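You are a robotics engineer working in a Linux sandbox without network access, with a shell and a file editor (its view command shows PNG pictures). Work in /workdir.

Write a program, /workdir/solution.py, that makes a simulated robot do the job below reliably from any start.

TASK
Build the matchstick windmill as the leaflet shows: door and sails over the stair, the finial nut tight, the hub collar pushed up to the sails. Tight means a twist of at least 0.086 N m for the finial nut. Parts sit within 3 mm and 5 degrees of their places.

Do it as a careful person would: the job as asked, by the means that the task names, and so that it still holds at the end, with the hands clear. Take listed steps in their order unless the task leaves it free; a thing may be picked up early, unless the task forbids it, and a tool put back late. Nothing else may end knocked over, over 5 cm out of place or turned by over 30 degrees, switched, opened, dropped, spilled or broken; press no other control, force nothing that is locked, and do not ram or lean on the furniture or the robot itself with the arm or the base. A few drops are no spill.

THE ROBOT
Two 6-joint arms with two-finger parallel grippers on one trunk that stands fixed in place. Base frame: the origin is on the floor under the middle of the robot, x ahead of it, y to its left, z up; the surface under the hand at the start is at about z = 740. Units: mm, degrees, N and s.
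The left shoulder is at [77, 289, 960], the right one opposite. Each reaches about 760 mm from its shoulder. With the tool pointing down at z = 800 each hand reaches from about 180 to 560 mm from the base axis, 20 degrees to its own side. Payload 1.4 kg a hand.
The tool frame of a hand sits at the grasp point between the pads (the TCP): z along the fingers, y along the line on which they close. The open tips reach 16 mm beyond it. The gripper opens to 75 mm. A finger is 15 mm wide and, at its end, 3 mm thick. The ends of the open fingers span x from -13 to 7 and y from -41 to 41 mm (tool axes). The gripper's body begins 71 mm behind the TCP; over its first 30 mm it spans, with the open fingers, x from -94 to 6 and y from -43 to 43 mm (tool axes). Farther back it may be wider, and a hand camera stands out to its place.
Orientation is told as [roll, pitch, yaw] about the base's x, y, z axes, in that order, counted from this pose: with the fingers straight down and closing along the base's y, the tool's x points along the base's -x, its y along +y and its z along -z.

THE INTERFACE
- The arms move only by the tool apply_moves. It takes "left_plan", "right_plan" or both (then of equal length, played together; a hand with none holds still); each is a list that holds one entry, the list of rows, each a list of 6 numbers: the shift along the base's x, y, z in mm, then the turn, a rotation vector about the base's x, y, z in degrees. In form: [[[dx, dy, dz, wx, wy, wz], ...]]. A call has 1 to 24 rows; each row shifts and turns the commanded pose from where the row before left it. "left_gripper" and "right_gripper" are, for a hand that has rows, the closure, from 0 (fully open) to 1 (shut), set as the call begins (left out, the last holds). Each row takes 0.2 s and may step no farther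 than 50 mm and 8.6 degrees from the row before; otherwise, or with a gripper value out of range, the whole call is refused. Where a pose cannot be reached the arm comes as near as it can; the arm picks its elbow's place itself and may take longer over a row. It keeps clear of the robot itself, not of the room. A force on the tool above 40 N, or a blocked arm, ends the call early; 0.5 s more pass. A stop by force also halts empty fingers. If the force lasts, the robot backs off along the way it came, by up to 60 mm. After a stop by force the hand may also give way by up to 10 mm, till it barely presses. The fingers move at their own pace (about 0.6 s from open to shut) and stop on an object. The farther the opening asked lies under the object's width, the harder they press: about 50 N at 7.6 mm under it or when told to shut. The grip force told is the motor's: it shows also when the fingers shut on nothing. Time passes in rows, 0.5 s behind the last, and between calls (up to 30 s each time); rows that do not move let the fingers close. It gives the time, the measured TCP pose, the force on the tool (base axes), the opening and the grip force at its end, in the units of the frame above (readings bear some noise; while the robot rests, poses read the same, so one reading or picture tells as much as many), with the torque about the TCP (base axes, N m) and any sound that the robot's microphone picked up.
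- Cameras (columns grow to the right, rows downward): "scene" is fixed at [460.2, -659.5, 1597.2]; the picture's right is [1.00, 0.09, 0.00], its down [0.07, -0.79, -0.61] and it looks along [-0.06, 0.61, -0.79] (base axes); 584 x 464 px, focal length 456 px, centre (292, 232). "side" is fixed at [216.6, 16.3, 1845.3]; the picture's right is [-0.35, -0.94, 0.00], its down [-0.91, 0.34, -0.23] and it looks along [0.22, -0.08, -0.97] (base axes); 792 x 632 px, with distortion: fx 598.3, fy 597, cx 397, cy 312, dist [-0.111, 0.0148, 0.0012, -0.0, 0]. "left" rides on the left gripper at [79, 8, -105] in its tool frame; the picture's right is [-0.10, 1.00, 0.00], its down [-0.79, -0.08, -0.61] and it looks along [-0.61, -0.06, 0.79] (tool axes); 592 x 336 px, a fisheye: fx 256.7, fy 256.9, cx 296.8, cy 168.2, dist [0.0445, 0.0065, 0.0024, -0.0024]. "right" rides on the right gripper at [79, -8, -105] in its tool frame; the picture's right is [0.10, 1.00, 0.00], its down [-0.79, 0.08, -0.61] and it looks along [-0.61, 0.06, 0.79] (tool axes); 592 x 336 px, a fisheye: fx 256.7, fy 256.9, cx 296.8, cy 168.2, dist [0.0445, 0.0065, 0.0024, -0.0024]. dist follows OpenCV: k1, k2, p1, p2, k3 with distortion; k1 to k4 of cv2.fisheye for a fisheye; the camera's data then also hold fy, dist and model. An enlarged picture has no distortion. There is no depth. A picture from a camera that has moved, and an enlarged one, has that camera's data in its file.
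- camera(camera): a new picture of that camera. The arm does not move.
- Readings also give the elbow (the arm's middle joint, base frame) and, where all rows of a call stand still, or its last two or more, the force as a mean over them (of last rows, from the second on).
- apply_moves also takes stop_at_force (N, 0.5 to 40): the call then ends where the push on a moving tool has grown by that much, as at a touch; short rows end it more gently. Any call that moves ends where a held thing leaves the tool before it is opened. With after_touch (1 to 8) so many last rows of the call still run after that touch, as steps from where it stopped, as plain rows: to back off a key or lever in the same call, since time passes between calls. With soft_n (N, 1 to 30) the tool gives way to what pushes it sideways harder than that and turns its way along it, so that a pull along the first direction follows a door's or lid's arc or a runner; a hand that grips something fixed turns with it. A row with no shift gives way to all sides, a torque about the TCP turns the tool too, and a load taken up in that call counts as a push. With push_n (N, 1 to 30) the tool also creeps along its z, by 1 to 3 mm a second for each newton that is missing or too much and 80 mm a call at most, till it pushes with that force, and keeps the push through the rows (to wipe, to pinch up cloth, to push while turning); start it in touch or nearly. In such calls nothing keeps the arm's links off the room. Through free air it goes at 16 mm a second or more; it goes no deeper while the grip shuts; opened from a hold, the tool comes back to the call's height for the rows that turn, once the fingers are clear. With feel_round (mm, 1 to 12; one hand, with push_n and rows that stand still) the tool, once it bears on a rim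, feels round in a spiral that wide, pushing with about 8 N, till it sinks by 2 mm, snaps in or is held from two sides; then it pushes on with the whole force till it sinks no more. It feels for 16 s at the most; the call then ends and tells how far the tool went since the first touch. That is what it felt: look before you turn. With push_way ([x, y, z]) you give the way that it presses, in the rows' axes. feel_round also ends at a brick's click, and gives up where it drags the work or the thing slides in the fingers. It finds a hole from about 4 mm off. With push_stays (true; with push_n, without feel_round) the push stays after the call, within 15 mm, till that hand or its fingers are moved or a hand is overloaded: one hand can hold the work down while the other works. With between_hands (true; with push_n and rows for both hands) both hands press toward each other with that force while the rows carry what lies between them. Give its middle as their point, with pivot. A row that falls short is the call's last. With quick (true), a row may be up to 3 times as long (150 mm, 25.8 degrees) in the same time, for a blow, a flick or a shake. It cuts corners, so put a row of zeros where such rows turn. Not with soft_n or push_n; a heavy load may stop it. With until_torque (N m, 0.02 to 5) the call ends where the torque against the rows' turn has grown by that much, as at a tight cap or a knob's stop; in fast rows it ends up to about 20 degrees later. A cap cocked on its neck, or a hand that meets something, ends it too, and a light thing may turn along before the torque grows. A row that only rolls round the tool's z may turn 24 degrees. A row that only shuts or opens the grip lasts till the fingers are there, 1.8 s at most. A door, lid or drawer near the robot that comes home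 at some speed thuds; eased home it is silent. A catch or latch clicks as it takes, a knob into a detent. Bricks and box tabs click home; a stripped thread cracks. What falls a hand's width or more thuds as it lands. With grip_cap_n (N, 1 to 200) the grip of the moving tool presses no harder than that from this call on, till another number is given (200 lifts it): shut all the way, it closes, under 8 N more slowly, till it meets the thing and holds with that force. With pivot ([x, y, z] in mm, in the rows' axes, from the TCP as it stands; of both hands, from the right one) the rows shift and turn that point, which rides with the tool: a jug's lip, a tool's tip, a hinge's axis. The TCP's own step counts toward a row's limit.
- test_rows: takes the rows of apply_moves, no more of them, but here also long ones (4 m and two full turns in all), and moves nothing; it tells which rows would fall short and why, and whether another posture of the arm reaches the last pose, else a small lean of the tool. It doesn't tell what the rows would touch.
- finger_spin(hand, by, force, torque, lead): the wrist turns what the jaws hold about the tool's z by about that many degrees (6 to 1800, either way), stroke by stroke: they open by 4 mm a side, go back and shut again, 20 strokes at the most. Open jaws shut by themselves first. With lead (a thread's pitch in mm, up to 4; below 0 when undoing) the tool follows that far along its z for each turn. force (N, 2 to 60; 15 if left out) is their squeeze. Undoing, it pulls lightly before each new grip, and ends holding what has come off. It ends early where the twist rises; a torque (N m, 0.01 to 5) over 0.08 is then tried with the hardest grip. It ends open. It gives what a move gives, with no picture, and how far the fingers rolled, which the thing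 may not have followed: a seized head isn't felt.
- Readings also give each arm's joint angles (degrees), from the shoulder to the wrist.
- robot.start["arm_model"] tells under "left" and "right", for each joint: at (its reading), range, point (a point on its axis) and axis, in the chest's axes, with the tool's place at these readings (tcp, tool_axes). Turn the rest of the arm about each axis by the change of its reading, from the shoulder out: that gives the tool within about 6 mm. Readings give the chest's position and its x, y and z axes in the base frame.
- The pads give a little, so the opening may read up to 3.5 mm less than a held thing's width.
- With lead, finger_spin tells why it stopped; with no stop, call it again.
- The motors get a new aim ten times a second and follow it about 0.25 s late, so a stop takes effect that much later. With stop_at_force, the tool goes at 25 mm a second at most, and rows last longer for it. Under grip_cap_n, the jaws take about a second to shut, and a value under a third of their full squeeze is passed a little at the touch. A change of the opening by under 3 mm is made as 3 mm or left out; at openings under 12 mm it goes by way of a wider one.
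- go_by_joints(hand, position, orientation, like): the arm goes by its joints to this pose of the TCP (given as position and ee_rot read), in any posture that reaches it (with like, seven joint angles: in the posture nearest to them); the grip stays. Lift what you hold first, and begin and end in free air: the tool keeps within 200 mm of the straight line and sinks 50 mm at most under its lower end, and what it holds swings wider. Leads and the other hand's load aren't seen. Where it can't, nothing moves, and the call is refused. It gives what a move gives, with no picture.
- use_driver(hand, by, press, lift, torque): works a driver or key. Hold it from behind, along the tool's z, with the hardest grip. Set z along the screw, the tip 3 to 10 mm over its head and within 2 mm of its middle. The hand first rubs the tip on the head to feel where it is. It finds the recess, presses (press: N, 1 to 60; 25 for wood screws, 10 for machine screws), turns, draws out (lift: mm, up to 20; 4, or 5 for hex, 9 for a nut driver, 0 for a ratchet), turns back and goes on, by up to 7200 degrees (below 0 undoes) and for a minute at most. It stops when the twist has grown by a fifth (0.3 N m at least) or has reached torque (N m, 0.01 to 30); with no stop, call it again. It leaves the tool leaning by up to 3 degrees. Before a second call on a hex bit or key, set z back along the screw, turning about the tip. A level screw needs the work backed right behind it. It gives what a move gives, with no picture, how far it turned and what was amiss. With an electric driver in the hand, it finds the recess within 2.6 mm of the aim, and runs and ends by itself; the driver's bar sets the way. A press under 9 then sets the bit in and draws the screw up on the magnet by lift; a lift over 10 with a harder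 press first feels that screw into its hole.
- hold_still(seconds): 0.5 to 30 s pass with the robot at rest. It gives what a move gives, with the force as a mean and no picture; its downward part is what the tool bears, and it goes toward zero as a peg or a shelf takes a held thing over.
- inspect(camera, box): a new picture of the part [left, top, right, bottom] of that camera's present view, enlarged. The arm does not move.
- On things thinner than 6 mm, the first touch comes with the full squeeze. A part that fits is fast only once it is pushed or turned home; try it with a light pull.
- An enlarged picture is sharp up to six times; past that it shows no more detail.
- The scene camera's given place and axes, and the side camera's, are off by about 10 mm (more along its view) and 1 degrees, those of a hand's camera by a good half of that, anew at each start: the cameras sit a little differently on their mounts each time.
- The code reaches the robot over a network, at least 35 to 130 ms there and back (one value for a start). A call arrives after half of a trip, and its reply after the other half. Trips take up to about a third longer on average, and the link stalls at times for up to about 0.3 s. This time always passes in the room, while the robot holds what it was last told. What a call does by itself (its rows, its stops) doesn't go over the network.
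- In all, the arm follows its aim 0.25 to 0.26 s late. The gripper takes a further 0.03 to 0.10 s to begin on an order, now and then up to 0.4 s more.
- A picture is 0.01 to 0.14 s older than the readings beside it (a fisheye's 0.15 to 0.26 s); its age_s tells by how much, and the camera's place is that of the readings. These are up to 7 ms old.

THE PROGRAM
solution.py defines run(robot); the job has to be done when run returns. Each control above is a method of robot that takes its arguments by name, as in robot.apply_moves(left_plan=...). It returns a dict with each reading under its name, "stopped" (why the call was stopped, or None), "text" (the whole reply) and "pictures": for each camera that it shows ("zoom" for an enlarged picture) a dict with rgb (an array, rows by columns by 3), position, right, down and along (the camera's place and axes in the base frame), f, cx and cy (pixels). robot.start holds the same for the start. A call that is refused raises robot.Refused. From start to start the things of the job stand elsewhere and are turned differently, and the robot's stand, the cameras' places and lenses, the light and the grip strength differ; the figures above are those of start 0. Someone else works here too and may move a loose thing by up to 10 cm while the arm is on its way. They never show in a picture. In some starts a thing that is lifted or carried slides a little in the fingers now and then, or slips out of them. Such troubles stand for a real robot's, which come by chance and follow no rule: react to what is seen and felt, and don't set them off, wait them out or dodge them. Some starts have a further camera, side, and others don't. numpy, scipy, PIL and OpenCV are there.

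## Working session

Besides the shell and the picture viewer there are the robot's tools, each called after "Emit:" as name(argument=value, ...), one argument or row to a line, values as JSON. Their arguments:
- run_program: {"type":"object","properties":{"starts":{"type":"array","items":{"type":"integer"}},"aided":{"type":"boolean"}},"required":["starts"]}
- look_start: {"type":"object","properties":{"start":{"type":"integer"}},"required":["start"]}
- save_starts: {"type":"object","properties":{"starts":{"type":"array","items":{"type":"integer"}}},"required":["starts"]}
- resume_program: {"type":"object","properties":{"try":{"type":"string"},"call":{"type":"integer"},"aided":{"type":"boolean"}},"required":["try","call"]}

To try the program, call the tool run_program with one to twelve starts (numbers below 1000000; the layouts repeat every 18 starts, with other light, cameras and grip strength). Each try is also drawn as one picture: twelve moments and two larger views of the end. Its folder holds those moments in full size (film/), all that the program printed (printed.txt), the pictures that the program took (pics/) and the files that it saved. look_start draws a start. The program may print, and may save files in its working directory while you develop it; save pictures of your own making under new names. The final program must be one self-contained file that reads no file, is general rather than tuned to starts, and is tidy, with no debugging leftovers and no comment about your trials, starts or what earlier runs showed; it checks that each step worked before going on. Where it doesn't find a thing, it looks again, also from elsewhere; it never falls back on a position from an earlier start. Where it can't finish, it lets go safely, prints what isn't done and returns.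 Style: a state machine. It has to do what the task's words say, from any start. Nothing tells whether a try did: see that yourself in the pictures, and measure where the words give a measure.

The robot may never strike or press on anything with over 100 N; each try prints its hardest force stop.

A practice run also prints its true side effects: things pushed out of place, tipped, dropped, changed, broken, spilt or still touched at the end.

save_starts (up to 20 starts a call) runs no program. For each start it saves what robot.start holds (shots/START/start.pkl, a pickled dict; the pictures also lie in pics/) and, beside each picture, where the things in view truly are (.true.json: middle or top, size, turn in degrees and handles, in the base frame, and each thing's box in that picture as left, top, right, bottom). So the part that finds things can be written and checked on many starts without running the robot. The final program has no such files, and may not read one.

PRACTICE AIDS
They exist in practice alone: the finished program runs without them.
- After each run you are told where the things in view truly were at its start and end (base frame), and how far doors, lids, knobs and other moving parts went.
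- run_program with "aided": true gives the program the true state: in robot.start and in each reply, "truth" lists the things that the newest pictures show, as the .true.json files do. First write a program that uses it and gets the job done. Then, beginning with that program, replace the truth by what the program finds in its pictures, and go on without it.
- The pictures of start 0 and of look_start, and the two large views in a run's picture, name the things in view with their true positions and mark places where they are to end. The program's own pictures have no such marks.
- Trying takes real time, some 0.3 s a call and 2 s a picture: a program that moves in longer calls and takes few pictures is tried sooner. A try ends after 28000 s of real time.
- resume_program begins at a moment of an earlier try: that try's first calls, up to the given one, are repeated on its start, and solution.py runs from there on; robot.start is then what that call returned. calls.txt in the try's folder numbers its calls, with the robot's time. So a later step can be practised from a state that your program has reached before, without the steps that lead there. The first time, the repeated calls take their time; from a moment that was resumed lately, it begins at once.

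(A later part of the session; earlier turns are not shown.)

Emit:
run_program(
  starts=[140,141,142,143,144,145,146,147,148,149],
)

```text
start 140: the program ran to its end; ended at 1982 s after 977 calls; force stops 0; side effects: none; picture: runs/066_start140/film.png
truly, at the start (base frame, mm): door tier middle [487.0, 297.0, 772.0], turned 38.0 degrees; wide tier middle [315.0, 620.0, 768.0], turned 30.0 degrees; mill gallery middle [435.0, 492.0, 766.0], turned 45.0 degrees; medium tier middle [254.0, 295.0, 772.0], turned 148.0 degrees; narrow tier middle [322.0, 449.0, 772.0], turned 103.0 degrees; door stair middle [333.0, 283.0, 758.0], turned 55.0 degrees; mill head middle [391.0, -124.0, 781.0], turned 171.0 degrees; mill roof middle [533.0, -105.0, 760.0], turned 150.0 degrees; tail vane middle [443.0, -185.0, 778.0], turned -90.0 degrees; wind shaft middle [300.0, 40.0, 760.0], turned -90.0 degrees; sail arm middle [217.0, -138.0, 752.0], turned -87.0 degrees; sail arm middle [274.0, -95.0, 818.0], turned -176.0 degrees; hub collar middle [274.0, -190.0, 763.0], turned -90.0 degrees; finial nut middle [495.0, 186.0, 761.0], turned 15.0 degrees; mill ground middle [389.0, 180.0, 763.0], turned -90.0 degrees; windmill kit board middle [374.0, 180.0, 759.0], turned -90.0 degrees
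truly, at the end (base frame, mm): door tier middle [399.0, 180.0, 784.0], turned -91.0 degrees; wide tier middle [399.0, 180.0, 814.0], turned -88.0 degrees; mill gallery middle [399.0, 180.0, 838.0], turned 93.0 degrees; medium tier middle [399.0, 180.0, 862.0], turned 93.0 degrees; narrow tier middle [399.0, 180.0, 892.0], turned 0.0 degrees; door stair middle [351.0, 180.0, 770.0], turned -90.0 degrees; mill head middle [407.0, 180.0, 931.0], turned -91.0 degrees; mill roof middle [399.0, 180.0, 939.0], turned 178.0 degrees; tail vane middle [441.0, 180.0, 941.0], turned -91.0 degrees; wind shaft middle [355.0, 180.0, 916.0], turned -90.0 degrees; sail arm middle [349.0, 181.0, 915.0], turned -90.0 degrees; sail arm middle [342.0, 181.0, 915.0], turned -1.0 degrees; hub collar middle [333.0, 180.0, 914.0], turned 90.0 degrees; finial nut middle [399.0, 180.0, 962.0], turned 135.0 degrees; rubbing cork middle [219.0, -382.0, 771.0], turned -90.0 degrees; burnisher middle [289.0, -382.0, 779.0], turned -90.0 degrees
setback: something keeps the fingers from the tail vane
the windmill is built

start 141: the program ran to its end; ended at 2042 s after 1016 calls; force stops 0; side effects: none; picture: runs/066_start141/film.png
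truly, at the start (base frame, mm): door tier middle [642.0, 431.0, 768.0], turned 103.0 degrees; wide tier middle [342.0, 447.0, 772.0], turned -75.0 degrees; mill gallery middle [530.0, 365.0, 766.0], turned -180.0 degrees; medium tier middle [513.0, 482.0, 772.0], turned 79.0 degrees; narrow tier middle [412.0, 567.0, 767.0], turned -6.0 degrees; door stair middle [324.0, 235.0, 758.0], turned -115.0 degrees; mill head middle [380.0, -77.0, 781.0], turned -143.0 degrees; mill roof middle [637.0, -146.0, 759.0], turned -78.0 degrees; tail vane middle [543.0, -235.0, 778.0], turned -90.0 degrees; wind shaft middle [401.0, -10.0, 760.0], turned -90.0 degrees; sail arm middle [502.0, -191.0, 764.0], turned -171.0 degrees; sail arm middle [374.0, -145.0, 818.0], turned -150.0 degrees; hub collar middle [374.0, -240.0, 763.0], turned -90.0 degrees; finial nut middle [582.0, 9.0, 761.0], turned -167.0 degrees; rubbing cork middle [319.0, -432.0, 771.0], turned -90.0 degrees; burnisher middle [389.0, -432.0, 779.0], turned -90.0 degrees
truly, at the end (base frame, mm): door tier middle [499.0, 130.0, 784.0], turned -89.0 degrees; wide tier middle [499.0, 131.0, 814.0], turned -89.0 degrees; mill gallery middle [499.0, 131.0, 838.0], turned -179.0 degrees; medium tier middle [499.0, 131.0, 862.0], turned 1.0 degrees; narrow tier middle [499.0, 131.0, 892.0], turned -89.0 degrees; door stair middle [451.0, 131.0, 770.0], turned -90.0 degrees; mill head middle [507.0, 131.0, 931.0], turned -90.0 degrees; mill roof middle [499.0, 131.0, 939.0], turned -93.0 degrees; tail vane middle [541.0, 131.0, 941.0], turned -90.0 degrees; wind shaft middle [456.0, 131.0, 916.0], turned -90.0 degrees; sail arm middle [450.0, 131.0, 915.0], turned -90.0 degrees; sail arm middle [443.0, 131.0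, 915.0], turned -1.0 degrees; hub collar middle [433.0, 131.0, 914.0], turned 90.0 degrees; finial nut middle [499.0, 131.0, 962.0], turned 134.0 degrees; rubbing cork middle [319.0, -432.0, 771.0], turned -90.0 degrees; burnisher middle [389.0, -432.0, 779.0], turned -90.0 degrees
the windmill is built

start 142: the program ran to its end; ended at 2087 s after 1030 calls; force stops 0; side effects: none; picture: runs/066_start142/film.png
truly, at the start (base frame, mm): door tier middle [293.0, 93.0, 772.0], turned -176.0 degrees; wide tier middle [524.0, 271.0, 772.0], turned 90.0 degrees; mill gallery middle [259.0, 451.0, 764.0], turned 8.0 degrees; medium tier middle [254.0, 234.0, 767.0], turned 151.0 degrees; narrow tier middle [542.0, 186.0, 772.0], turned -35.0 degrees; door stair middle [380.0, 521.0, 746.0], turned -104.0 degrees; mill head middle [469.0, -89.0, 781.0], turned 6.0 degrees; mill roof middle [566.0, -2.0, 763.0], turned 0.0 degrees; tail vane middle [493.0, -285.0, 778.0], turned -90.0 degrees; wind shaft middle [351.0, -60.0, 760.0], turned -90.0 degrees; sail arm middle [322.0, -363.0, 748.0], turned 10.0 degrees; sail arm middle [324.0, -195.0, 818.0], turned -130.0 degrees; hub collar middle [324.0, -290.0, 763.0], turned -90.0 degrees; finial nut middle [250.0, -102.0, 752.0], turned -149.0 degrees; mill ground middle [439.0, 80.0, 763.0], turned -90.0 degrees; windmill kit board middle [424.0, 80.0, 759.0], turned -90.0 degrees
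truly, at the end (base frame, mm): door tier middle [449.0, 80.0, 784.0], turned -89.0 degrees; wide tier middle [449.0, 80.0, 814.0], turned 91.0 degrees; mill gallery middle [450.0, 81.0, 838.0], turned -89.0 degrees; medium tier middle [450.0, 80.0, 862.0], turned 1.0 degrees; narrow tier middle [450.0, 80.0, 892.0], turned -89.0 degrees; door stair middle [401.0, 80.0, 770.0], turned -90.0 degrees; mill head middle [458.0, 80.0, 931.0], turned -90.0 degrees; mill roof middle [451.0, 80.0, 939.0], turned 1.0 degrees; tail vane middle [493.0, 80.0, 941.0], turned -90.0 degrees; wind shaft middle [407.0, 80.0, 916.0], turned -90.0 degrees; sail arm middle [401.0, 80.0, 915.0], turned -91.0 degrees; sail arm middle [394.0, 80.0, 915.0], turned 0.0 degrees; hub collar middle [384.0, 79.0, 914.0], turned -91.0 degrees; finial nut middle [451.0, 80.0, 962.0], turned -31.0 degrees; rubbing cork middle [269.0, -482.0, 771.0], turned -90.0 degrees; burnisher middle [339.0, -482.0, 779.0], turned -90.0 degrees
setback: the left arm was stopped: stopped in row 6 (left hand): the held thing left the tool; the commanded pose is now the measured one
setback: the left arm was stopped: stopped in row 6 (left hand): the held thing left the tool; the commanded pose is now the measured one
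the windmill is built

start 143: the program ran to its end; ended at 2070 s after 1054 calls; force stops 0; side effects: none; picture: runs/066_start143/film.png
truly, at the start (base frame, mm): door tier middle [329.0, -15.0, 772.0], turned 130.0 degrees; wide tier middle [479.0, 442.0, 772.0], turned -175.0 degrees; mill gallery middle [573.0, 173.0, 766.0], turned -76.0 degrees; medium tier middle [494.0, 306.0, 772.0], turned -15.0 degrees; narrow tier middle [392.0, 283.0, 772.0], turned 114.0 degrees; door stair middle [442.0, 167.0, 758.0], turned -170.0 degrees; mill head middle [514.0, -278.0, 781.0], turned -102.0 degrees; mill roof middle [515.0, -140.0, 763.0], turned 64.0 degrees; tail vane middle [543.0, -335.0, 778.0], turned -90.0 degrees; wind shaft middle [400.0, -110.0, 760.0], turned -90.0 degrees; sail arm middle [647.0, -223.0, 743.0], turned 95.0 degrees; sail arm middle [374.0, -245.0, 818.0], turned 79.0 degrees; hub collar middle [374.0, -340.0, 763.0], turned -90.0 degrees; finial nut middle [473.0, -342.0, 761.0], turned -85.0 degrees; rubbing cork middle [319.0, -532.0, 771.0], turned -90.0 degrees; burnisher middle [389.0, -532.0, 779.0], turned -90.0 degrees
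truly, at the end (base frame, mm): door tier middle [499.0, 30.0, 784.0], turned -91.0 degrees; wide tier middle [500.0, 30.0, 814.0], turned -180.0 degrees; mill gallery middle [500.0, 30.0, 838.0], turned -89.0 degrees; medium tier middle [500.0, 30.0, 862.0], turned -89.0 degrees; narrow tier middle [501.0, 30.0, 892.0], turned 0.0 degrees; door stair middle [452.0, 30.0, 770.0], turned -90.0 degrees; mill head middle [508.0, 29.0, 931.0], turned -90.0 degrees; mill roof middle [501.0, 29.0, 939.0], turned 91.0 degrees; tail vane middle [543.0, 29.0, 941.0], turned -90.0 degrees; wind shaft middle [457.0, 29.0, 916.0], turned -90.0 degrees; sail arm middle [451.0, 29.0, 915.0], turned -90.0 degrees; sail arm middle [444.0, 29.0, 915.0], turned 0.0 degrees; hub collar middle [433.0, 29.0, 914.0], turned -90.0 degrees; finial nut middle [501.0, 29.0, 962.0], turned -156.0 degrees; rubbing cork middle [319.0, -532.0, 771.0], turned -90.0 degrees; burnisher middle [389.0, -532.0, 779.0], turned -90.0 degrees
setback: the hub collar is not seen up against the sails
the windmill is built

start 144: the program ran to its end; ended at 1975 s after 1021 calls; force stops 0; side effects: none; picture: runs/066_start144/film.png
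truly, at the start (base frame, mm): door tier middle [522.0, 294.0, 772.0], turned -36.0 degrees; wide tier middle [306.0, 31.0, 768.0], turned -115.0 degrees; mill gallery middle [343.0, 188.0, 766.0], turned 92.0 degrees; medium tier middle [562.0, 138.0, 772.0], turned -32.0 degrees; narrow tier middle [513.0, 434.0, 772.0], turned -128.0 degrees; door stair middle [599.0, 263.0, 758.0], turned -99.0 degrees; mill head middle [529.0, -172.0, 781.0], turned -40.0 degrees; mill roof middle [594.0, -401.0, 759.0], turned 0.0 degrees; tail vane middle [543.0, -335.0, 778.0], turned -90.0 degrees; wind shaft middle [400.0, -110.0, 760.0], turned -90.0 degrees; sail arm middle [493.0, -302.0, 764.0], turned -94.0 degrees; sail arm middle [374.0, -245.0, 818.0], turned 178.0 degrees; hub collar middle [374.0, -340.0, 763.0], turned -90.0 degrees; finial nut middle [557.0, -95.0, 761.0], turned -7.0 degrees; mill ground middle [489.0, 30.0, 763.0], turned -90.0 degrees; windmill kit board middle [474.0, 30.0, 759.0], turned -90.0 degrees
truly, at the end (base frame, mm): door tier middle [499.0, 30.0, 784.0], turned -89.0 degrees; wide tier middle [499.0, 29.0, 814.0], turned -89.0 degrees; mill gallery middle [500.0, 29.0, 838.0], turned 91.0 degrees; medium tier middle [500.0, 29.0, 862.0], turned 1.0 degrees; narrow tier middle [500.0, 29.0, 892.0], turned -90.0 degrees; door stair middle [451.0, 30.0, 770.0], turned -91.0 degrees; mill head middle [508.0, 29.0, 931.0], turned -90.0 degrees; mill roof middle [501.0, 29.0, 939.0], turned 2.0 degrees; tail vane middle [543.0, 29.0, 941.0], turned -90.0 degrees; wind shaft middle [457.0, 29.0, 916.0], turned -90.0 degrees; sail arm middle [451.0, 29.0, 915.0], turned -90.0 degrees; sail arm middle [444.0, 29.0, 915.0], turned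 0.0 degrees; hub collar middle [434.0, 29.0, 914.0], turned -90.0 degrees; finial nut middle [501.0, 29.0, 962.0], turned -149.0 degrees; rubbing cork middle [319.0, -532.0, 771.0], turned -90.0 degrees; burnisher middle [389.0, -532.0, 779.0], turned -90.0 degrees
the windmill is built

start 145: the program ran to its end; ended at 1684 s after 893 calls; force stops 0; side effects: none; picture: runs/066_start145/film.png
truly, at the start (base frame, mm): door tier middle [329.0, 268.0, 772.0], turned -16.0 degrees; wide tier middle [306.0, 130.0, 768.0], turned -59.0 degrees; mill gallery middle [566.0, 171.0, 766.0], turned -178.0 degrees; medium tier middle [455.0, 230.0, 772.0], turned 174.0 degrees; narrow tier middle [514.0, 413.0, 772.0], turned -40.0 degrees; door stair middle [347.0, 380.0, 758.0], turned 103.0 degrees; mill head middle [306.0, -56.0, 778.0], turned 100.0 degrees; mill roof middle [363.0, -163.0, 763.0], turned -71.0 degrees; tail vane middle [543.0, -335.0, 778.0], turned -90.0 degrees; wind shaft middle [401.0, -110.0, 760.0], turned -90.0 degrees; sail arm middle [539.0, -220.0, 764.0], turned -11.0 degrees; sail arm middle [374.0, -245.0, 818.0], turned -6.0 degrees; hub collar middle [374.0, -340.0, 763.0], turned -90.0 degrees; finial nut middle [467.0, -102.0, 761.0], turned 18.0 degrees; windmill kit board middle [474.0, 30.0, 759.0], turned -90.0 degrees; mill ground middle [489.0, 30.0, 763.0], turned -90.0 degrees
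truly, at the end (base frame, mm): door tier middle [499.0, 30.0, 784.0], turned -92.0 degrees; wide tier middle [499.0, 30.0, 814.0], turned 0.0 degrees; mill gallery middle [499.0, 30.0, 838.0], turned -179.0 degrees; medium tier middle [500.0, 30.0, 862.0], turned -180.0 degrees; narrow tier middle [500.0, 30.0, 892.0], turned -90.0 degrees; door stair middle [451.0, 31.0, 770.0], turned -91.0 degrees; mill head middle [508.0, 30.0, 931.0], turned -90.0 degrees; mill roof middle [500.0, 30.0, 939.0], turned 1.0 degrees; tail vane middle [542.0, 30.0, 941.0], turned -90.0 degrees; wind shaft middle [456.0, 30.0, 916.0], turned -90.0 degrees; sail arm middle [450.0, 30.0, 915.0], turned 90.0 degrees; sail arm middle [443.0, 30.0, 915.0], turned 0.0 degrees; hub collar middle [434.0, 30.0, 914.0], turned -90.0 degrees; finial nut middle [500.0, 30.0, 962.0], turned -151.0 degrees; rubbing cork middle [319.0, -532.0, 771.0], turned -90.0 degrees; burnisher middle [389.0, -532.0, 779.0], turned -90.0 degrees
the windmill is built

start 146: the program ran to its end; ended at 39 s after 32 calls; force stops 0; side effects: none; picture: runs/066_start146/film.png
truly, at the start (base frame, mm): door tier middle [506.0, 104.0, 772.0], turned 84.0 degrees; wide tier middle [346.0, 259.0, 772.0], turned -177.0 degrees; mill gallery middle [335.0, 486.0, 766.0], turned 75.0 degrees; medium tier middle [246.0, 42.0, 772.0], turned 73.0 degrees; narrow tier middle [228.0, 516.0, 768.0], turned 51.0 degrees; door stair middle [273.0, 356.0, 758.0], turned 97.0 degrees; mill head middle [210.0, -70.0, 778.0], turned 155.0 degrees; mill roof middle [464.0, -168.0, 763.0], turned -134.0 degrees; tail vane middle [443.0, -285.0, 778.0], turned -90.0 degrees; wind shaft middle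 [301.0, -60.0, 760.0], turned -90.0 degrees; sail arm middle [378.0, -171.0, 764.0], turned -56.0 degrees; sail arm middle [274.0, -195.0, 818.0], turned 5.0 degrees; hub collar middle [274.0, -290.0, 763.0], turned -90.0 degrees; finial nut middle [312.0, -169.0, 761.0], turned 15.0 degrees; mill ground middle [389.0, 80.0, 763.0], turned -90.0 degrees; windmill kit board middle [374.0, 80.0, 759.0], turned -90.0 degrees
truly, at the end (base frame, mm): door tier middle [506.0, 104.0, 772.0], turned 84.0 degrees; wide tier middle [346.0, 259.0, 772.0], turned -177.0 degrees; mill gallery middle [335.0, 486.0, 766.0], turned 75.0 degrees; medium tier middle [246.0, 42.0, 772.0], turned 73.0 degrees; narrow tier middle [228.0, 516.0, 768.0], turned 51.0 degrees; door stair middle [273.0, 356.0, 758.0], turned 97.0 degrees; mill head middle [210.0, -70.0, 778.0], turned 155.0 degrees; mill roof middle [464.0, -168.0, 763.0], turned -134.0 degrees; tail vane middle [443.0, -285.0, 778.0], turned -90.0 degrees; wind shaft middle [301.0, -60.0, 760.0], turned -90.0 degrees; sail arm middle [378.0, -171.0, 764.0], turned -56.0 degrees; sail arm middle [274.0, -195.0, 818.0], turned 5.0 degrees; hub collar middle [274.0, -290.0, 763.0], turned -90.0 degrees; finial nut middle [312.0, -169.0, 761.0], turned 15.0 degrees; burnisher middle [289.0, -482.0, 779.0], turned -90.0 degrees; rubbing cork middle [219.0, -482.0, 771.0], turned -90.0 degrees
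setback: the left camera does not find its fingers and the ground
setback: the left camera does not find its fingers and the ground
setback: the left camera does not find its fingers and the ground
setback: the left camera does not find its fingers and the ground
setback: the left camera does not find its fingers and the ground
setback: the left camera does not find its fingers and the ground
setback: the left camera does not find its fingers and the ground
setback: the left camera does not find its fingers and the ground
setback: the left camera does not find its fingers and the ground
setback: the left camera does not find its fingers and the ground
setback: the left camera does not find its fingers and the ground
setback: the left camera does not find its fingers and the ground
setback: the left camera does not find its fingers and the ground
not done: the stair is not on; the door tier is not on; the wide tier is not on; the gallery is not on; the medium tier is not on; the narrow tier is not on; the head is not on; the roof is not on; the finial nut is not on; the tail vane is not on; the wind shaft is not on; the red sail is not on; the blue sail is not on; the hub collar is not on; the finial nut is not tight

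start 147: the program ran to its end; ended at 2157 s after 998 calls; force stops 0; side effects: none; picture: runs/066_start147/film.png
truly, at the start (base frame, mm): door tier middle [480.0, 299.0, 772.0], turned 127.0 degrees; wide tier middle [256.0, 157.0, 772.0], turned 103.0 degrees; mill gallery middle [472.0, 484.0, 766.0], turned 152.0 degrees; medium tier middle [203.0, 431.0, 767.0], turned 104.0 degrees; narrow tier middle [278.0, 563.0, 772.0], turned -3.0 degrees; door stair middle [377.0, 392.0, 758.0], turned -152.0 degrees; mill head middle [343.0, -298.0, 760.0], turned -98.0 degrees; mill roof middle [452.0, -254.0, 759.0], turned 63.0 degrees; tail vane middle [443.0, -185.0, 778.0], turned -90.0 degrees; wind shaft middle [300.0, 40.0, 760.0], turned -90.0 degrees; sail arm middle [565.0, -173.0, 743.0], turned -101.0 degrees; sail arm middle [274.0, -95.0, 818.0], turned -165.0 degrees; hub collar middle [274.0, -190.0, 763.0], turned -90.0 degrees; finial nut middle [520.0, 175.0, 761.0], turned 123.0 degrees; mill ground middle [389.0, 180.0, 763.0], turned -90.0 degrees; windmill kit board middle [374.0, 180.0, 759.0], turned -90.0 degrees
truly, at the end (base frame, mm): door tier middle [399.0, 180.0, 784.0], turned -89.0 degrees; wide tier middle [399.0, 180.0, 814.0], turned 92.0 degrees; mill gallery middle [399.0, 180.0, 838.0], turned -179.0 degrees; medium tier middle [400.0, 179.0, 862.0], turned -179.0 degrees; narrow tier middle [400.0, 179.0, 892.0], turned -89.0 degrees; door stair middle [351.0, 180.0, 770.0], turned -91.0 degrees; mill head middle [408.0, 179.0, 931.0], turned -89.0 degrees; mill roof middle [400.0, 179.0, 939.0], turned 92.0 degrees; tail vane middle [442.0, 179.0, 941.0], turned -89.0 degrees; wind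 shaft middle [357.0, 179.0, 916.0], turned -90.0 degrees; sail arm middle [351.0, 179.0, 915.0], turned 90.0 degrees; sail arm middle [344.0, 178.0, 915.0], turned 2.0 degrees; hub collar middle [334.0, 178.0, 914.0], turned 90.0 degrees; finial nut middle [400.0, 179.0, 962.0], turned 99.0 degrees; rubbing cork middle [219.0, -382.0, 771.0], turned -90.0 degrees; burnisher middle [289.0, -382.0, 779.0], turned -90.0 degrees
setback: something keeps the fingers from the tail vane
setback: the right arm fell short
the windmill is built

start 148: the program ran to its end; ended at 2057 s after 1088 calls; force stops 0; side effects: none; picture: runs/066_start148/film.png
truly, at the start (base frame, mm): door tier middle [398.0, 253.0, 772.0], turned -82.0 degrees; wide tier middle [204.0, -27.0, 768.0], turned 61.0 degrees; mill gallery middle [457.0, 386.0, 766.0], turned 72.0 degrees; medium tier middle [225.0, 117.0, 772.0], turned -127.0 degrees; narrow tier middle [503.0, 286.0, 772.0], turned 111.0 degrees; door stair middle [268.0, 225.0, 758.0], turned -65.0 degrees; mill head middle [421.0, -105.0, 781.0], turned -101.0 degrees; mill roof middle [421.0, -183.0, 763.0], turned 111.0 degrees; tail vane middle [443.0, -335.0, 778.0], turned -90.0 degrees; wind shaft middle [300.0, -110.0, 760.0], turned -90.0 degrees; sail arm middle [297.0, -210.0, 764.0], turned 178.0 degrees; sail arm middle [274.0, -245.0, 818.0], turned 175.0 degrees; hub collar middle [274.0, -340.0, 763.0], turned -90.0 degrees; finial nut middle [514.0, -278.0, 761.0], turned 106.0 degrees; mill ground middle [389.0, 30.0, 763.0], turned -90.0 degrees; windmill kit board middle [374.0, 30.0, 759.0], turned -90.0 degrees
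truly, at the end (base frame, mm): door tier middle [399.0, 30.0, 784.0], turned -88.0 degrees; wide tier middle [399.0, 30.0, 814.0], turned -87.0 degrees; mill gallery middle [400.0, 30.0, 838.0], turned 3.0 degrees; medium tier middle [400.0, 30.0, 862.0], turned 92.0 degrees; narrow tier middle [400.0, 31.0, 892.0], turned 92.0 degrees; door stair middle [351.0, 30.0, 770.0], turned -90.0 degrees; mill head middle [408.0, 31.0, 931.0], turned -90.0 degrees; mill roof middle [400.0, 30.0, 939.0], turned 180.0 degrees; tail vane middle [442.0, 31.0, 941.0], turned -90.0 degrees; wind shaft middle [356.0, 31.0, 916.0], turned -90.0 degrees; sail arm middle [350.0, 31.0, 915.0], turned -90.0 degrees; sail arm middle [343.0, 31.0, 915.0], turned 0.0 degrees; hub collar middle [334.0, 31.0, 914.0], turned -90.0 degrees; finial nut middle [400.0, 31.0, 962.0], turned -124.0 degrees; burnisher middle [289.0, -532.0, 779.0], turned -90.0 degrees; rubbing cork middle [219.0, -532.0, 771.0], turned -90.0 degrees
the windmill is built

start 149: the program ran to its end; ended at 1779 s after 946 calls; force stops 0; side effects: none; picture: runs/066_start149/film.png
truly, at the start (base frame, mm): door tier middle [308.0, 73.0, 769.0], turned -11.0 degrees; wide tier middle [335.0, 470.0, 772.0], turned 19.0 degrees; mill gallery middle [581.0, 393.0, 766.0], turned 143.0 degrees; medium tier middle [531.0, 220.0, 772.0], turned 44.0 degrees; narrow tier middle [325.0, 163.0, 772.0], turned 21.0 degrees; door stair middle [342.0, 263.0, 758.0], turned 56.0 degrees; mill head middle [605.0, -39.0, 781.0], turned -167.0 degrees; mill roof middle [591.0, -336.0, 763.0], turned -143.0 degrees; tail vane middle [543.0, -285.0, 778.0], turned -90.0 degrees; wind shaft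 middle [401.0, -60.0, 760.0], turned -90.0 degrees; sail arm middle [453.0, -151.0, 764.0], turned -170.0 degrees; sail arm middle [374.0, -195.0, 818.0], turned 7.0 degrees; hub collar middle [374.0, -290.0, 763.0], turned -90.0 degrees; finial nut middle [326.0, -155.0, 760.0], turned 19.0 degrees; rubbing cork middle [319.0, -482.0, 771.0], turned -90.0 degrees; burnisher middle [389.0, -482.0, 779.0], turned -90.0 degrees
truly, at the end (base frame, mm): door tier middle [499.0, 80.0, 784.0], turned -90.0 degrees; wide tier middle [499.0, 80.0, 814.0], turned -88.0 degrees; mill gallery middle [500.0, 81.0, 838.0], turned 93.0 degrees; medium tier middle [500.0, 80.0, 862.0], turned 2.0 degrees; narrow tier middle [500.0, 81.0, 892.0], turned 92.0 degrees; door stair middle [451.0, 81.0, 770.0], turned -90.0 degrees; mill head middle [508.0, 81.0, 931.0], turned -89.0 degrees; mill roof middle [500.0, 81.0, 939.0], turned -177.0 degrees; tail vane middle [542.0, 82.0, 941.0], turned -89.0 degrees; wind shaft middle [457.0, 80.0, 916.0], turned -90.0 degrees; sail arm middle [451.0, 80.0, 915.0], turned 90.0 degrees; sail arm middle [444.0, 81.0, 915.0], turned 0.0 degrees; hub collar middle [434.0, 80.0, 914.0], turned 90.0 degrees; finial nut middle [500.0, 81.0, 962.0], turned -107.0 degrees; rubbing cork middle [319.0, -482.0, 771.0], turned -90.0 degrees; burnisher middle [389.0, -482.0, 779.0], turned -90.0 degrees
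the windmill is built
```

```bash
cd /workdir; cmp solution.py tmp/final_066.py && echo same; cat runs/066_start146/calls.txt | cut -c1-140 | head -40; ls runs/066_start146/pics | head -60; grep -n "does not find its fingers" -B60 -A25 src/*.py | cut -d- -f3- | cut -c1-130 | head -150
```

```text
same
1 11.4 s apply_moves
2 11.4 s inspect
3 11.6 s inspect
4 11.7 s inspect
5 12.7 s go_by_joints
6 13.6 s go_by_joints
7 14.4 s go_by_joints
8 15.2 s go_by_joints
9 16.0 s go_by_joints
10 16.8 s go_by_joints
11 17.6 s go_by_joints
12 18.4 s go_by_joints
13 19.2 s go_by_joints
14 20.0 s go_by_joints
15 20.8 s go_by_joints
16 21.6 s go_by_joints
17 22.4 s go_by_joints
18 23.2 s go_by_joints
19 24.0 s go_by_joints
20 24.8 s go_by_joints
21 25.6 s go_by_joints
22 26.4 s go_by_joints
23 27.2 s go_by_joints
24 28.0 s go_by_joints
25 28.8 s go_by_joints
26 29.6 s go_by_joints
27 30.4 s go_by_joints
28 31.3 s go_by_joints
29 32.1 s go_by_joints
30 32.9 s go_by_joints
31 35.9 s apply_moves
32 38.7 s apply_moves
000_left.json
000_left.png
000_right.json
000_right.png
000_scene.json
000_scene.png
000_side.json
000_side.png
003_zoom.json
003_zoom.png
004_zoom.json
004_zoom.png
005_zoom.json
005_zoom.png
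            if fits[-1].share > 0.75:
                break
        fit = max(fits, key=lambda fit: fit.share)
        note('mount', fit.share, fit.count, len(fits))  #dev
        if fit.share > 0.65:
            hand.mount_error, hand.mount_known = inv(fit.pose) @ hand.mount_error, True
        return fit  #dev

    def ground_in(self, view):
        """The outline in a view of the green ground and, roughly, its middle in the room; or None."""
        red, green, blue = np.moveaxis(cv2.GaussianBlur(np.float32(view.rgb), (0, 0), 2), 2, 0)
        green = (green > 1.06 * np.maximum(red, blue) + 2).astype(np.uint8)
        best, least = None, 0.55
        for outline in cv2.findContours(green, cv2.RETR_EXTERNAL, cv2.CHAIN_APPROX_NONE)[0]:
            outline = outline[:, 0].astype(float)
            if len(outline) > 80 and view.shows(outline).all():
                flat = view.on_plane(outline, MAT_HEIGHT + GROUND_SIZE[2])[:, :2].astype(np.float32)
                middle, sides, _ = cv2.minAreaRect(flat)
                unlike = (np.abs(np.log((np.sort(sides) + 1) / GROUND_SIZE[1::-1])).max()
                          + 1 - cv2.contourArea(flat) / (np.prod(sides) + 1))
                if unlike < least:
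                    best, least = (outline, np.r_[middle, MAT_HEIGHT + GROUND_SIZE[2]]), unlike
        return best

    def views_of_ground(self, hand):
        """Looks for the ground, first where the board is taken to be and then all round."""
        for aside in ((0, 0), (0, 160), (0, -160), (-110, 0), (90, 0), (-110, 200), (-110, -200)):
            point = self.ground.pose[:3, 3] + (*aside, 0)
            tools = self.aimed(hand, point, 380, tool_axes(hand.bearing(point), np.radians([15, 30, 45])), 18)
            if any(self.try_travel(hand, tool) for tool in tools):
                if not hand.mount_known:
                    self.measure_mount(hand)
                found = hand.mount_known and self.ground_in(hand.picture(point, 330))
                view = found and hand.picture(found[1], 170)
                if view and (found := self.ground_in(view)):
                    yield view, *found

    def align_with_ground(self, hand, view, outline):
        """Moves a view's camera, within its doubt, until an outline in it lies on the ground's."""
        start, top = view.pose, self.ground.pose[:3, 3] + GROUND_SIZE * Z
        lever = start[:3, 3] - hand.tool[:3, 3]
        root = np.linalg.cholesky(carried(hand.model.uncertainty(hand.q, hand.play), lever))

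        def misses(x):
            view.pose = moved(start, root @ x)
            flat = view.on_plane(outline[::len(outline) // 60], top[2]) - top
            return np.r_[(np.abs(flat) - GROUND_SIZE / 2)[:, :2].max(1) / 5, x]

        misses(least_squares(misses, np.zeros(6), loss="soft_l1").x)
        view.screens[0].pose = view.tool

    def calibrate(self, hand):
        """Ties a hand's readings to the board, from pictures of the ground taken in several postures."""
        for view, outline, middle in self.views_of_ground(hand):
            if hand is self.hands[0]:
                self.set_board(shift(*middle[:2], MAT_HEIGHT) @ inv(GROUND_ON_BOARD))
            self.align_with_ground(hand, view, outline)
            if self.place_camera(hand, view, 10):
                break
        else:
src/h_scene.py:435:            raise Trouble(f"the {hand.name} camera does not find its fingers and the ground")
        point = self.ground.pose[:3, 3] + GROUND_SIZE * Z
        for aside, lean, roll in ((0, 20, 0), (0, 40, 0), (30, 35, 0), (-30, 35, 0), (0, 30, 50), (0, 30, -50)):
            axes = tool_axes(hand.bearing(point) + aside * DEG, lean * DEG, roll * DEG)
            if self.try_travel(hand, self.aimed(hand, point, 330, axes)):
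                self.place_camera(hand, self.picture(hand, point, 120), 6)
```

View /workdir/runs/066_start146/film.png

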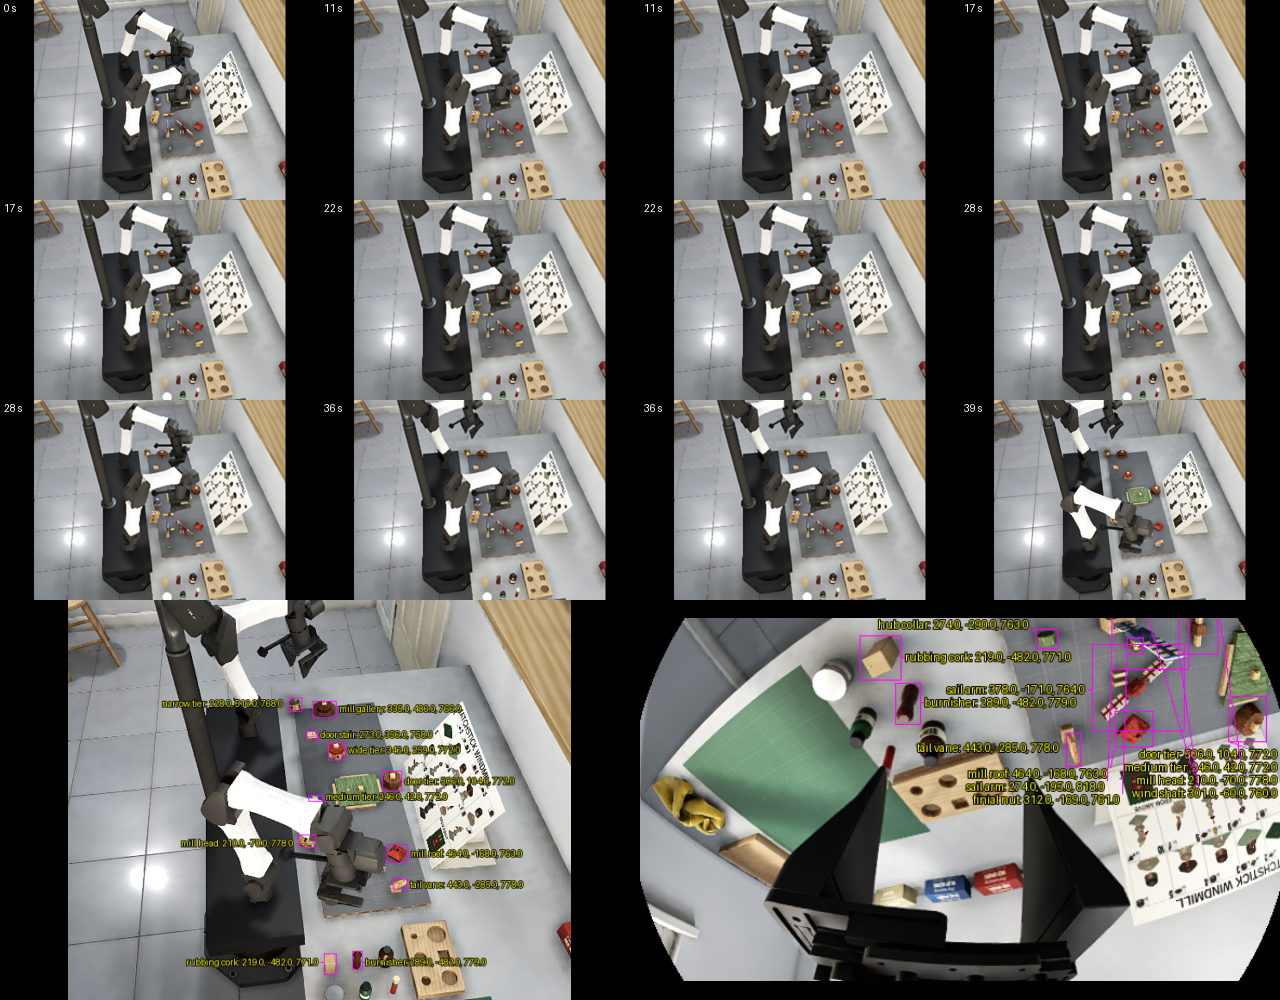

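```bash
cd /workdir && sed -n 1,330p src/h_scene.py
```

```text
from g_hand import *

# ----------------------------------------------------------------------------
# The scene: what stands where, and how the hands get round it
# ----------------------------------------------------------------------------

MAT_HEIGHT = 752.0
NEW_POSTURE = 12.0      # how many degrees the joints may turn before a camera's place has to be found anew
GROUND_ON_BOARD = shift(15, 0, 0)
TOWER_ON_GROUND = np.array([10.0, 0.0, 12.0])
MAT_COLOUR = np.array(SHADES[MAT][1]) / np.mean(SHADES[MAT][1])
# Steps that take a hand out of a tight place: up, toward the shoulder, and back along the fingers.
DETOURS = [(0, 0, 0), (30, 0, 0), (60, 20, 0), (0, 60, 0), (0, 0, 60), (110, 30, 0), (50, 110, 0), (110, -30, 30),
           (170, 60, 0), (130, 150, 0), (190, -20, 0), (240, 130, 0)]


def surroundings_solids():
    """Room to keep out of, from the board's middle: the leaflet behind it, the tools to its right."""
    leaflet = [(x + 0.35 * (z + 12), y, z) for x in (180, 500) for y in (-285, 230) for z in (-12, 330)]
    return [(np.array(leaflet, float), OTHER), box((48, 174), (-690, -478), (-12, 10), OTHER),
            box((-185, 35), (-700, -535), (-12, 110), OTHER)]


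class Scene:
    """Both hands and all that is known to stand on the table."""

    def __init__(self, robot):
        self.robot = robot
        self.hands = [Hand(robot, name) for name in SIDES]
        self.board = Body(Shape(board_solids(), 8), shift(450, 100, MAT_HEIGHT))
        self.ground = Body(Shape(ground_solids(), 3), None)
        self.ground.built = True
        self.holders = Body(Shape(holder_solids(), 4), None)
        self.surroundings = Body(Shape(surroundings_solids(), 200), None)
        self.unseen = Body(Shape([box(700, 1400, (-12, 140), OTHER)], 200), None)
        self.keep_out = [self.surroundings, self.unseen]
        self.set_board(self.board.pose)
        self.parts, self.random = [], np.random.default_rng(0)
        self.poor_eyes = []     # the cameras' places where the step at hand has failed

    def set_board(self, at):
        self.board.pose = self.holders.pose = self.surroundings.pose = self.unseen.pose = at
        self.ground.pose = at @ GROUND_ON_BOARD

    def standing(self, without=()):
        """The bodies that are known and not in a hand."""
        held = [hand.load.part for hand in self.hands if hand.load]
        parts = [part for part in self.parts if part.pose is not None and part not in held]
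        return [body for body in [self.board, self.ground, self.holders] + parts if body not in without]

    def presumed(self, without=()):
        """Parts that are not seen in their holders or on their seats, but might be there."""
        parts = [part for part in self.parts if part not in without]
        return ([Body(p.shape, self.board.pose @ p.holder) for p in parts if p.holder is not None and not p.in_holder]
                + [Body(p.shape, p.goal()) for p in parts if p.pose is None and p.handled and p.guide.built])

    def obstacles(self, without=()):
        return self.standing([self.board, *without]) + self.presumed(without)

    def next_part(self):
        return next((part for part in self.parts if not part.built), None)

    def built_on(self, body):
        return [part for part in self.parts if part.built and part.parent is body]

    def move(self, body, at):
        """Notes a new pose of the ground or a part; what is built on it goes along."""
        for part in self.built_on(body) if body.pose is not None else ():
            self.move(part, at @ inv(body.pose) @ part.pose)
        body.pose = at

    def twist(self, angle):
        """A turn about the tower's axis."""
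        return about(apply(self.ground.pose, TOWER_ON_GROUND), turn(Z, angle))

    def lean(self, push, height):
        """The tilt of the tower that shifts what is at a height by a level push."""
        foot = apply(self.ground.pose, TOWER_ON_GROUND) + 25 * unit(push)
        return about(foot, expm(np.cross(Z, push) / (height - foot[2])))

    def other(self, hand):
        return self.hands[self.hands[0] is hand]

    # Getting about

    def room(self, hand, tools, opening=None, carried=None, without=(), enough=25.0, brush=0.0, flare=0.0):
        """How far the arm keeps from everything at some tool poses.

        The tips count as higher over the mat by brush, and the fingers as thicker by flare for each mm behind them.
        """
        opening = hand.opening if opening is None else opening
        balls = gripper_balls(opening)
        balls[:, 3] += flare * np.clip(8 - balls[:, 2], 0, 70)
        if carried is not None:
            balls = np.vstack([balls, carried])
        centres, radii = link_balls(hand.side, tools)
        centres = np.concatenate([centres, apply(tools, balls[:, :3])], 1)
        tips = np.r_[0 * radii, (balls[:, 2] > 5) * brush]
        radii = np.r_[radii, balls[:, 3]]
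        return np.min([clearance(centres, radii, self.obstacles(without) + self.keep_out, enough),
                       clearance(centres + np.outer(tips, Z), radii, [self.board], enough),
                       body_room(hand.side, hand.model.joints(tools, rounds=0), opening)], 0)

    def arm_balls(self, hand, tools):
        balls = np.vstack([BODY_BALLS[[0, 3, 12, 15, 16, 18, -1]] + [0, 0, 0, 10], (-10, 0, -20, 55)])
        centres, radii = link_balls(hand.side, tools)
        return np.concatenate([centres, apply(tools, balls[:, :3])], -2), np.r_[radii, balls[:, 3]]

    def room_between_arms(self, hand, tools, other_tool=None):
        other = self.other(hand)
        theirs, their_radii = self.arm_balls(other, other.tool if other_tool is None else other_tool)
        ours, radii = self.arm_balls(hand, tools)
        return (norm(ours[:, :, None] - theirs) - radii[:, None] - their_radii).min((1, 2))

    def route(self, hand, goal, opening):
        """Corners, in joint readings, of a way to a pose that keeps clear of everything."""
        start, end = hand.q, hand.model.joints(goal)
        carried = shape_balls(hand.load.part.shape, hand.load.pose) if hand.load else None

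        def room_at(qs):
            tools = hand.model.true(np.array(qs))
            return np.minimum(self.room(hand, tools, opening, carried), self.room_between_arms(hand, tools))

        end_rooms = room_at([start, end])

        def free(a, b, margin):
            qs = np.vstack([a, joint_line(hand.side, a, b, min(margin + 4, 16))])
            away = [norm(forward(hand.side, qs)[:, :3, 3] - forward(hand.side, q)[:3, 3]) for q in (start, end)]
            needed = np.minimum(margin, np.minimum(*(r - 1.5 + 0.1 * d for r, d in zip(end_rooms, away))))
            return (room_at(qs[::4]) > needed[::4]).all() and (room_at(qs) > needed).all()

        def shifted(tool, step):
            return np.clip(hand.model.joints(shift(step) @ tool),
                           LOWEST + np.radians([4, 4, 18, 4, 4, 4]), HIGHEST - 4 * DEG)

        def detours(tool, own, margin):
            inward = unit((shoulder(hand.side) - tool[:3, 3]) * [1, 1, 0])
            steps = np.array(DETOURS) @ [Z, inward, -tool[:3, 2]]
            return [(norm(step), q) for step in steps for q in [shifted(tool, step) if step.any() else own]
                    if free(own, q, margin)]

        rest = hand.model.joints(self.rest_pose(hand))
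        for margin in (20, 10, 4):
            if free(start, end, margin):
                return [end]
            outs, ins = detours(hand.tool, start, margin), detours(goal, end, margin)
            for (_, a), (_, b) in sorted(itertools.product(outs, ins), key=lambda p: p[0][0] + p[1][0]):
                if free(a, b, margin):
                    return [a, b, end]
            a, b = (next((q for _, q in ways if free(q, rest, margin)), None) for ways in (outs, ins))
            if a is not None and b is not None:
                return [a, rest, b, end]

        def way_to_rest(own):
            """Tries random steps, each from the end of an earlier one, until the way to the rest pose is free."""
            ways = [[own]]
            for margin in np.linspace(12, 4, 200):
                way = ways[int(len(ways) * self.random.random() ** 0.5)]
                q = shifted(hand.model.true(way[-1]), self.random.normal(25 * Z, 40))
                if free(way[-1], q, margin):
                    ways.append(way + [q])
                    if free(q, rest, margin):
                        return ways[-1]
            raise NoWay(f"the {hand.name} arm finds no free way")

        return way_to_rest(start) + [rest] + way_to_rest(end)[::-1]

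    def travel(self, hand, goal, opening=None):
        """Takes a hand to a pose through free air, slowing toward the end; its fingers may be set on the way."""
        path = [hand.q]
        for corner in self.route(hand, goal, opening):
            if norm(corner - path[-1]) > 1e-6:
                path.extend(joint_line(hand.side, path[-1], corner, 26 if hand.load else 36))
        if opening is not None:
            hand.grip(opening)
        if len(path) > 1:
            hand.follow(path[1:-1] + [path[-1] + share * (path[-2] - path[-1]) for share in (0.4, 0.12, 0)])
        if not hand.in_step:
            hand.reset()

    def try_travel(self, hand, goal):
        """Travels to a pose if it is within reach and free; tells whether it was."""
        if slack(hand.model.joints(goal)) > 3 and min(self.room(hand, goal[None])[0],
                                                      self.room_between_arms(hand, goal[None])[0]) > 10:
            with contextlib.suppress(NoWay):
                self.travel(hand, goal)
                return True
        return False

    def rest_pose(self, hand):
        return pose(tool_axes(hand.side * 25 * DEG, 10 * DEG), (235, hand.side * 400, 1010))

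    def park(self, hand):
        if norm(gap(hand.tool, self.rest_pose(hand))[:3]) > 30:
            self.travel(hand, self.rest_pose(hand))

    def aimed(self, hand, point, distance, rot, off_axis=20.0, sideways=0.0):
        """The tool pose with axes rot that shows a point, from a distance, beside the fingers."""
        sight = hand.mount[:3, :3] @ turn(Y, sideways) @ [0, -np.sin(off_axis * DEG), np.cos(off_axis * DEG)]
        return pose(rot, point - (rot @ (distance * sight + hand.mount[:3, 3])[..., None])[..., 0])

    def viewpoints(self, hand, point, distances):
        """Tool poses within reach that show a point, and the camera's lines of sight."""
        heading, lean, roll, sideways, distance = np.stack(np.meshgrid(*map(np.radians, (
            range(-75, 76, 15), range(0, 61, 15), range(-60, 61, 30), (-38, 0, 38))), distances)).reshape(5, -1)
        axes = tool_axes(hand.bearing(point) + heading, lean, roll)
        tools = self.aimed(hand, point, distance[:, None], axes, sideways=sideways)
        q = hand.model.joints(tools, rounds=0)
        tools = tools[(slack(q) > 8) & (body_room(hand.side, q) > 22) & (tools[:, 2, 3] > MAT_HEIGHT + 60)]
        return tools, point - (tools @ hand.mount)[:, :3, 3]

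    def go_to_best(self, hand, tools, costs, points, subjects=()):
        """Takes a hand to the cheapest of some viewpoints that is free, where hiding some points costs more."""
        joints, cameras = hand.model.joints(tools, rounds=0), tools @ hand.mount
        eyes = cameras[:, :3, 3]
        sideways = (unit(points.mean(0) - eyes) * cameras[:, :3, 0]).sum(1)
        costs = costs + norm(joints - hand.q) / 8 + 3 * sideways ** 2
        for eye in self.poor_eyes:
            costs += 1.5 * np.exp(-(norm(eyes - eye) / 120) ** 2)
        order = np.argsort(costs)
        order = order[self.room_between_arms(hand, tools[order]) > 35][:400]
        screens, ranked = self.standing(subjects) + self.other(hand).outline(), []
        batches = np.split(order, range(20, len(order), 20)) if len(order) else []
        for _ in range(8):
            while batches and (len(ranked) < 6 or costs[batches[0][0]] < min(ranked)[0]):
                batch = batches.pop(0)
                for k in batch[self.room(hand, tools[batch]) > 22]:
                    depth = cast(eyes[k], unit(points - eyes[k]), screens + hand.arm(joints[k])[:3])[0]
                    ranked.append((costs[k] + 6 * np.mean(depth < norm(points - eyes[k]) - 3), k))
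            if not ranked:
                break
            best = min(ranked)[1]
            with contextlib.suppress(NoWay):
                return self.travel(hand, tools[best])
            ranked = [(cost, k) for cost, k in ranked if norm((joints[k] - joints[best])[:5]) > 20 * DEG]
        raise NoWay(f"the {hand.name} hand finds no place to look from")

    def look_along(self, hand, point, radius, sight, distance=380):
        """Takes a view of a patch of the table, as nearly as may be along a line of sight."""
        tools, sights = self.viewpoints(hand, point, (distance, distance + 50))
        ring = point + 0.8 * radius * turn(Z, np.arange(8) * 45 * DEG)[:, 0]
        costs = 4 * norm(unit(sights) - unit(sight)) + norm(sights) / 300
        self.go_to_best(hand, tools, costs, np.vstack([point, ring]), [self.ground, self.holders])
        return self.look(hand, point, radius)

    def face(self, hand, points, subjects, distances, aside):
        """Puts a hand where its camera sees some points from the front, by an angle toward its own side."""
        tools, sights = self.viewpoints(hand, points.mean(0), distances)
        wanted = turn(Z, -hand.side * aside) @ (0.87, 0, -0.5)
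        self.go_to_best(hand, tools, 4 * norm(unit(sights) - wanted) + norm(sights) / 300, points, subjects)

    def watch(self, hand, points, subjects, sweep=()):
        """Puts a hand where its camera sees some points across the line of sight of the other hand's.

        It keeps clear of the poses through which the other hand is going to sweep.
        """
        other, middle = self.other(hand), points.mean(0)
        theirs = unit(middle - (other.tool @ other.mount)[:3, 3])
        tools, sights = self.viewpoints(hand, middle, (230, 290, 360, 440, 530))
        costs = (unit(sights) @ theirs) ** 2 * 3 + (norm(sights) / 330) ** 2 + (unit(sights)[:, 2] + 0.42) ** 2 * 8
        for tool in sweep:
            clear = self.room_between_arms(hand, tools, tool) > 35
            tools, costs = tools[clear], costs[clear]
        self.go_to_best(hand, tools, costs, points, subjects)

    # Looking

    def bodies(self, without=()):
        """All parts and fixtures where they are, held ones too."""
        held = [Body(h.load.part.shape, h.tool @ h.load.pose) for h in self.hands
                if h.load and h.load.part not in without]
        return self.standing(without) + held

    def look(self, hand, point, radius, strained=False):
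        """A view of a ball in the room, with the camera's place checked against the mat or else the mill.

        An arm that presses on something is bent beyond its readings, so nothing is learnt from it.
        """
        view = self.picture(hand, point, radius)
        if self.place_camera(hand, view, learn=not strained):
            return view
        if not strained and hand.model.strayed(hand.q) > NEW_POSTURE:
            self.locate(hand)
        strayed = np.inf if strained else hand.model.strayed(hand.q)
        view.pose, lever = hand.tool @ view.mount, hand.tool[:3, :3] @ view.mount[:3, 3]
        doubt = (3 + min(strayed, 10)) * ArmModel.SCATTER
        view.doubt = carried(doubt + 2 * (strayed > NEW_POSTURE) * hand.model.uncertainty(hand.q, hand.play), lever)
        if strayed > NEW_POSTURE and not strained and self.place_by_mill(view, view.doubt):
            hand.model.correct(hand.q, hand.play, view.tool)
        view.screens[0].pose = view.tool
        return view

    def place_by_mill(self, view, doubt):
        """Moves a view's camera to where the built parts say it is; tells whether they do."""
        built, expected = [part for part in self.parts if part.built], view.pose
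        fit = fit_camera(view, doubt, None, built + [self.ground], self.bodies(built + [self.ground]), 6)
        note('bymill', fit, gap(expected @ inv(view.mount), view.tool))  #dev
        if fit.share > 0.5 and fit.count > 40:
            return True
        view.pose = expected
        return False

    def adopt(self, hands, views):
        """Takes over for the arms' models where a fit has put their cameras."""
        for hand, view in zip(hands, views):
            hand.model.correct(hand.q, hand.play, view.tool)

    def picture(self, hand, point, radius):
        view = hand.picture(point, radius)
        view.screens += self.other(hand).outline()
        return view

    def locate(self, hand, reach=2.0):
        """Checks a camera's place from a wide picture of the mat where it sees the most of it."""
        camera = hand.tool @ hand.mount
        points = apply(self.board.pose, Grid.PIECES[::7, 2:])
        sights = points - camera[:3, 3]
        local = unit(sights) @ camera[:3, :3]
        shown = (local[:, 2] > 0.5) & (np.abs(local[:, 1]) < 0.55) & (unit(sights)[:, 2] < -0.35)
        screens = self.bodies([self.board]) + [hand.gripper()] + hand.arm()[:3] + self.other(hand).outline()
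        shown[shown] = cast(camera[:3, 3], unit(sights[shown]), screens)[3] < 0
        if shown.sum() < 10:
            return False
        near = (local[shown] @ local[shown].T > np.cos(24 * DEG)) / norm(sights[shown]) ** 2
        middle = np.average(points[shown], 0, near[near.sum(1).argmax()])
        return self.place_camera(hand, self.picture(hand, middle, 0.5 * norm(middle - camera[:3, 3])), reach)

    def place_camera(self, hand, view, reach=2.0, learn=True):
        """Moves a view's camera to where the mat says it is, and teaches the arm's model that."""
        tool, others = hand.tool, self.bodies([self.board, self.ground])
```

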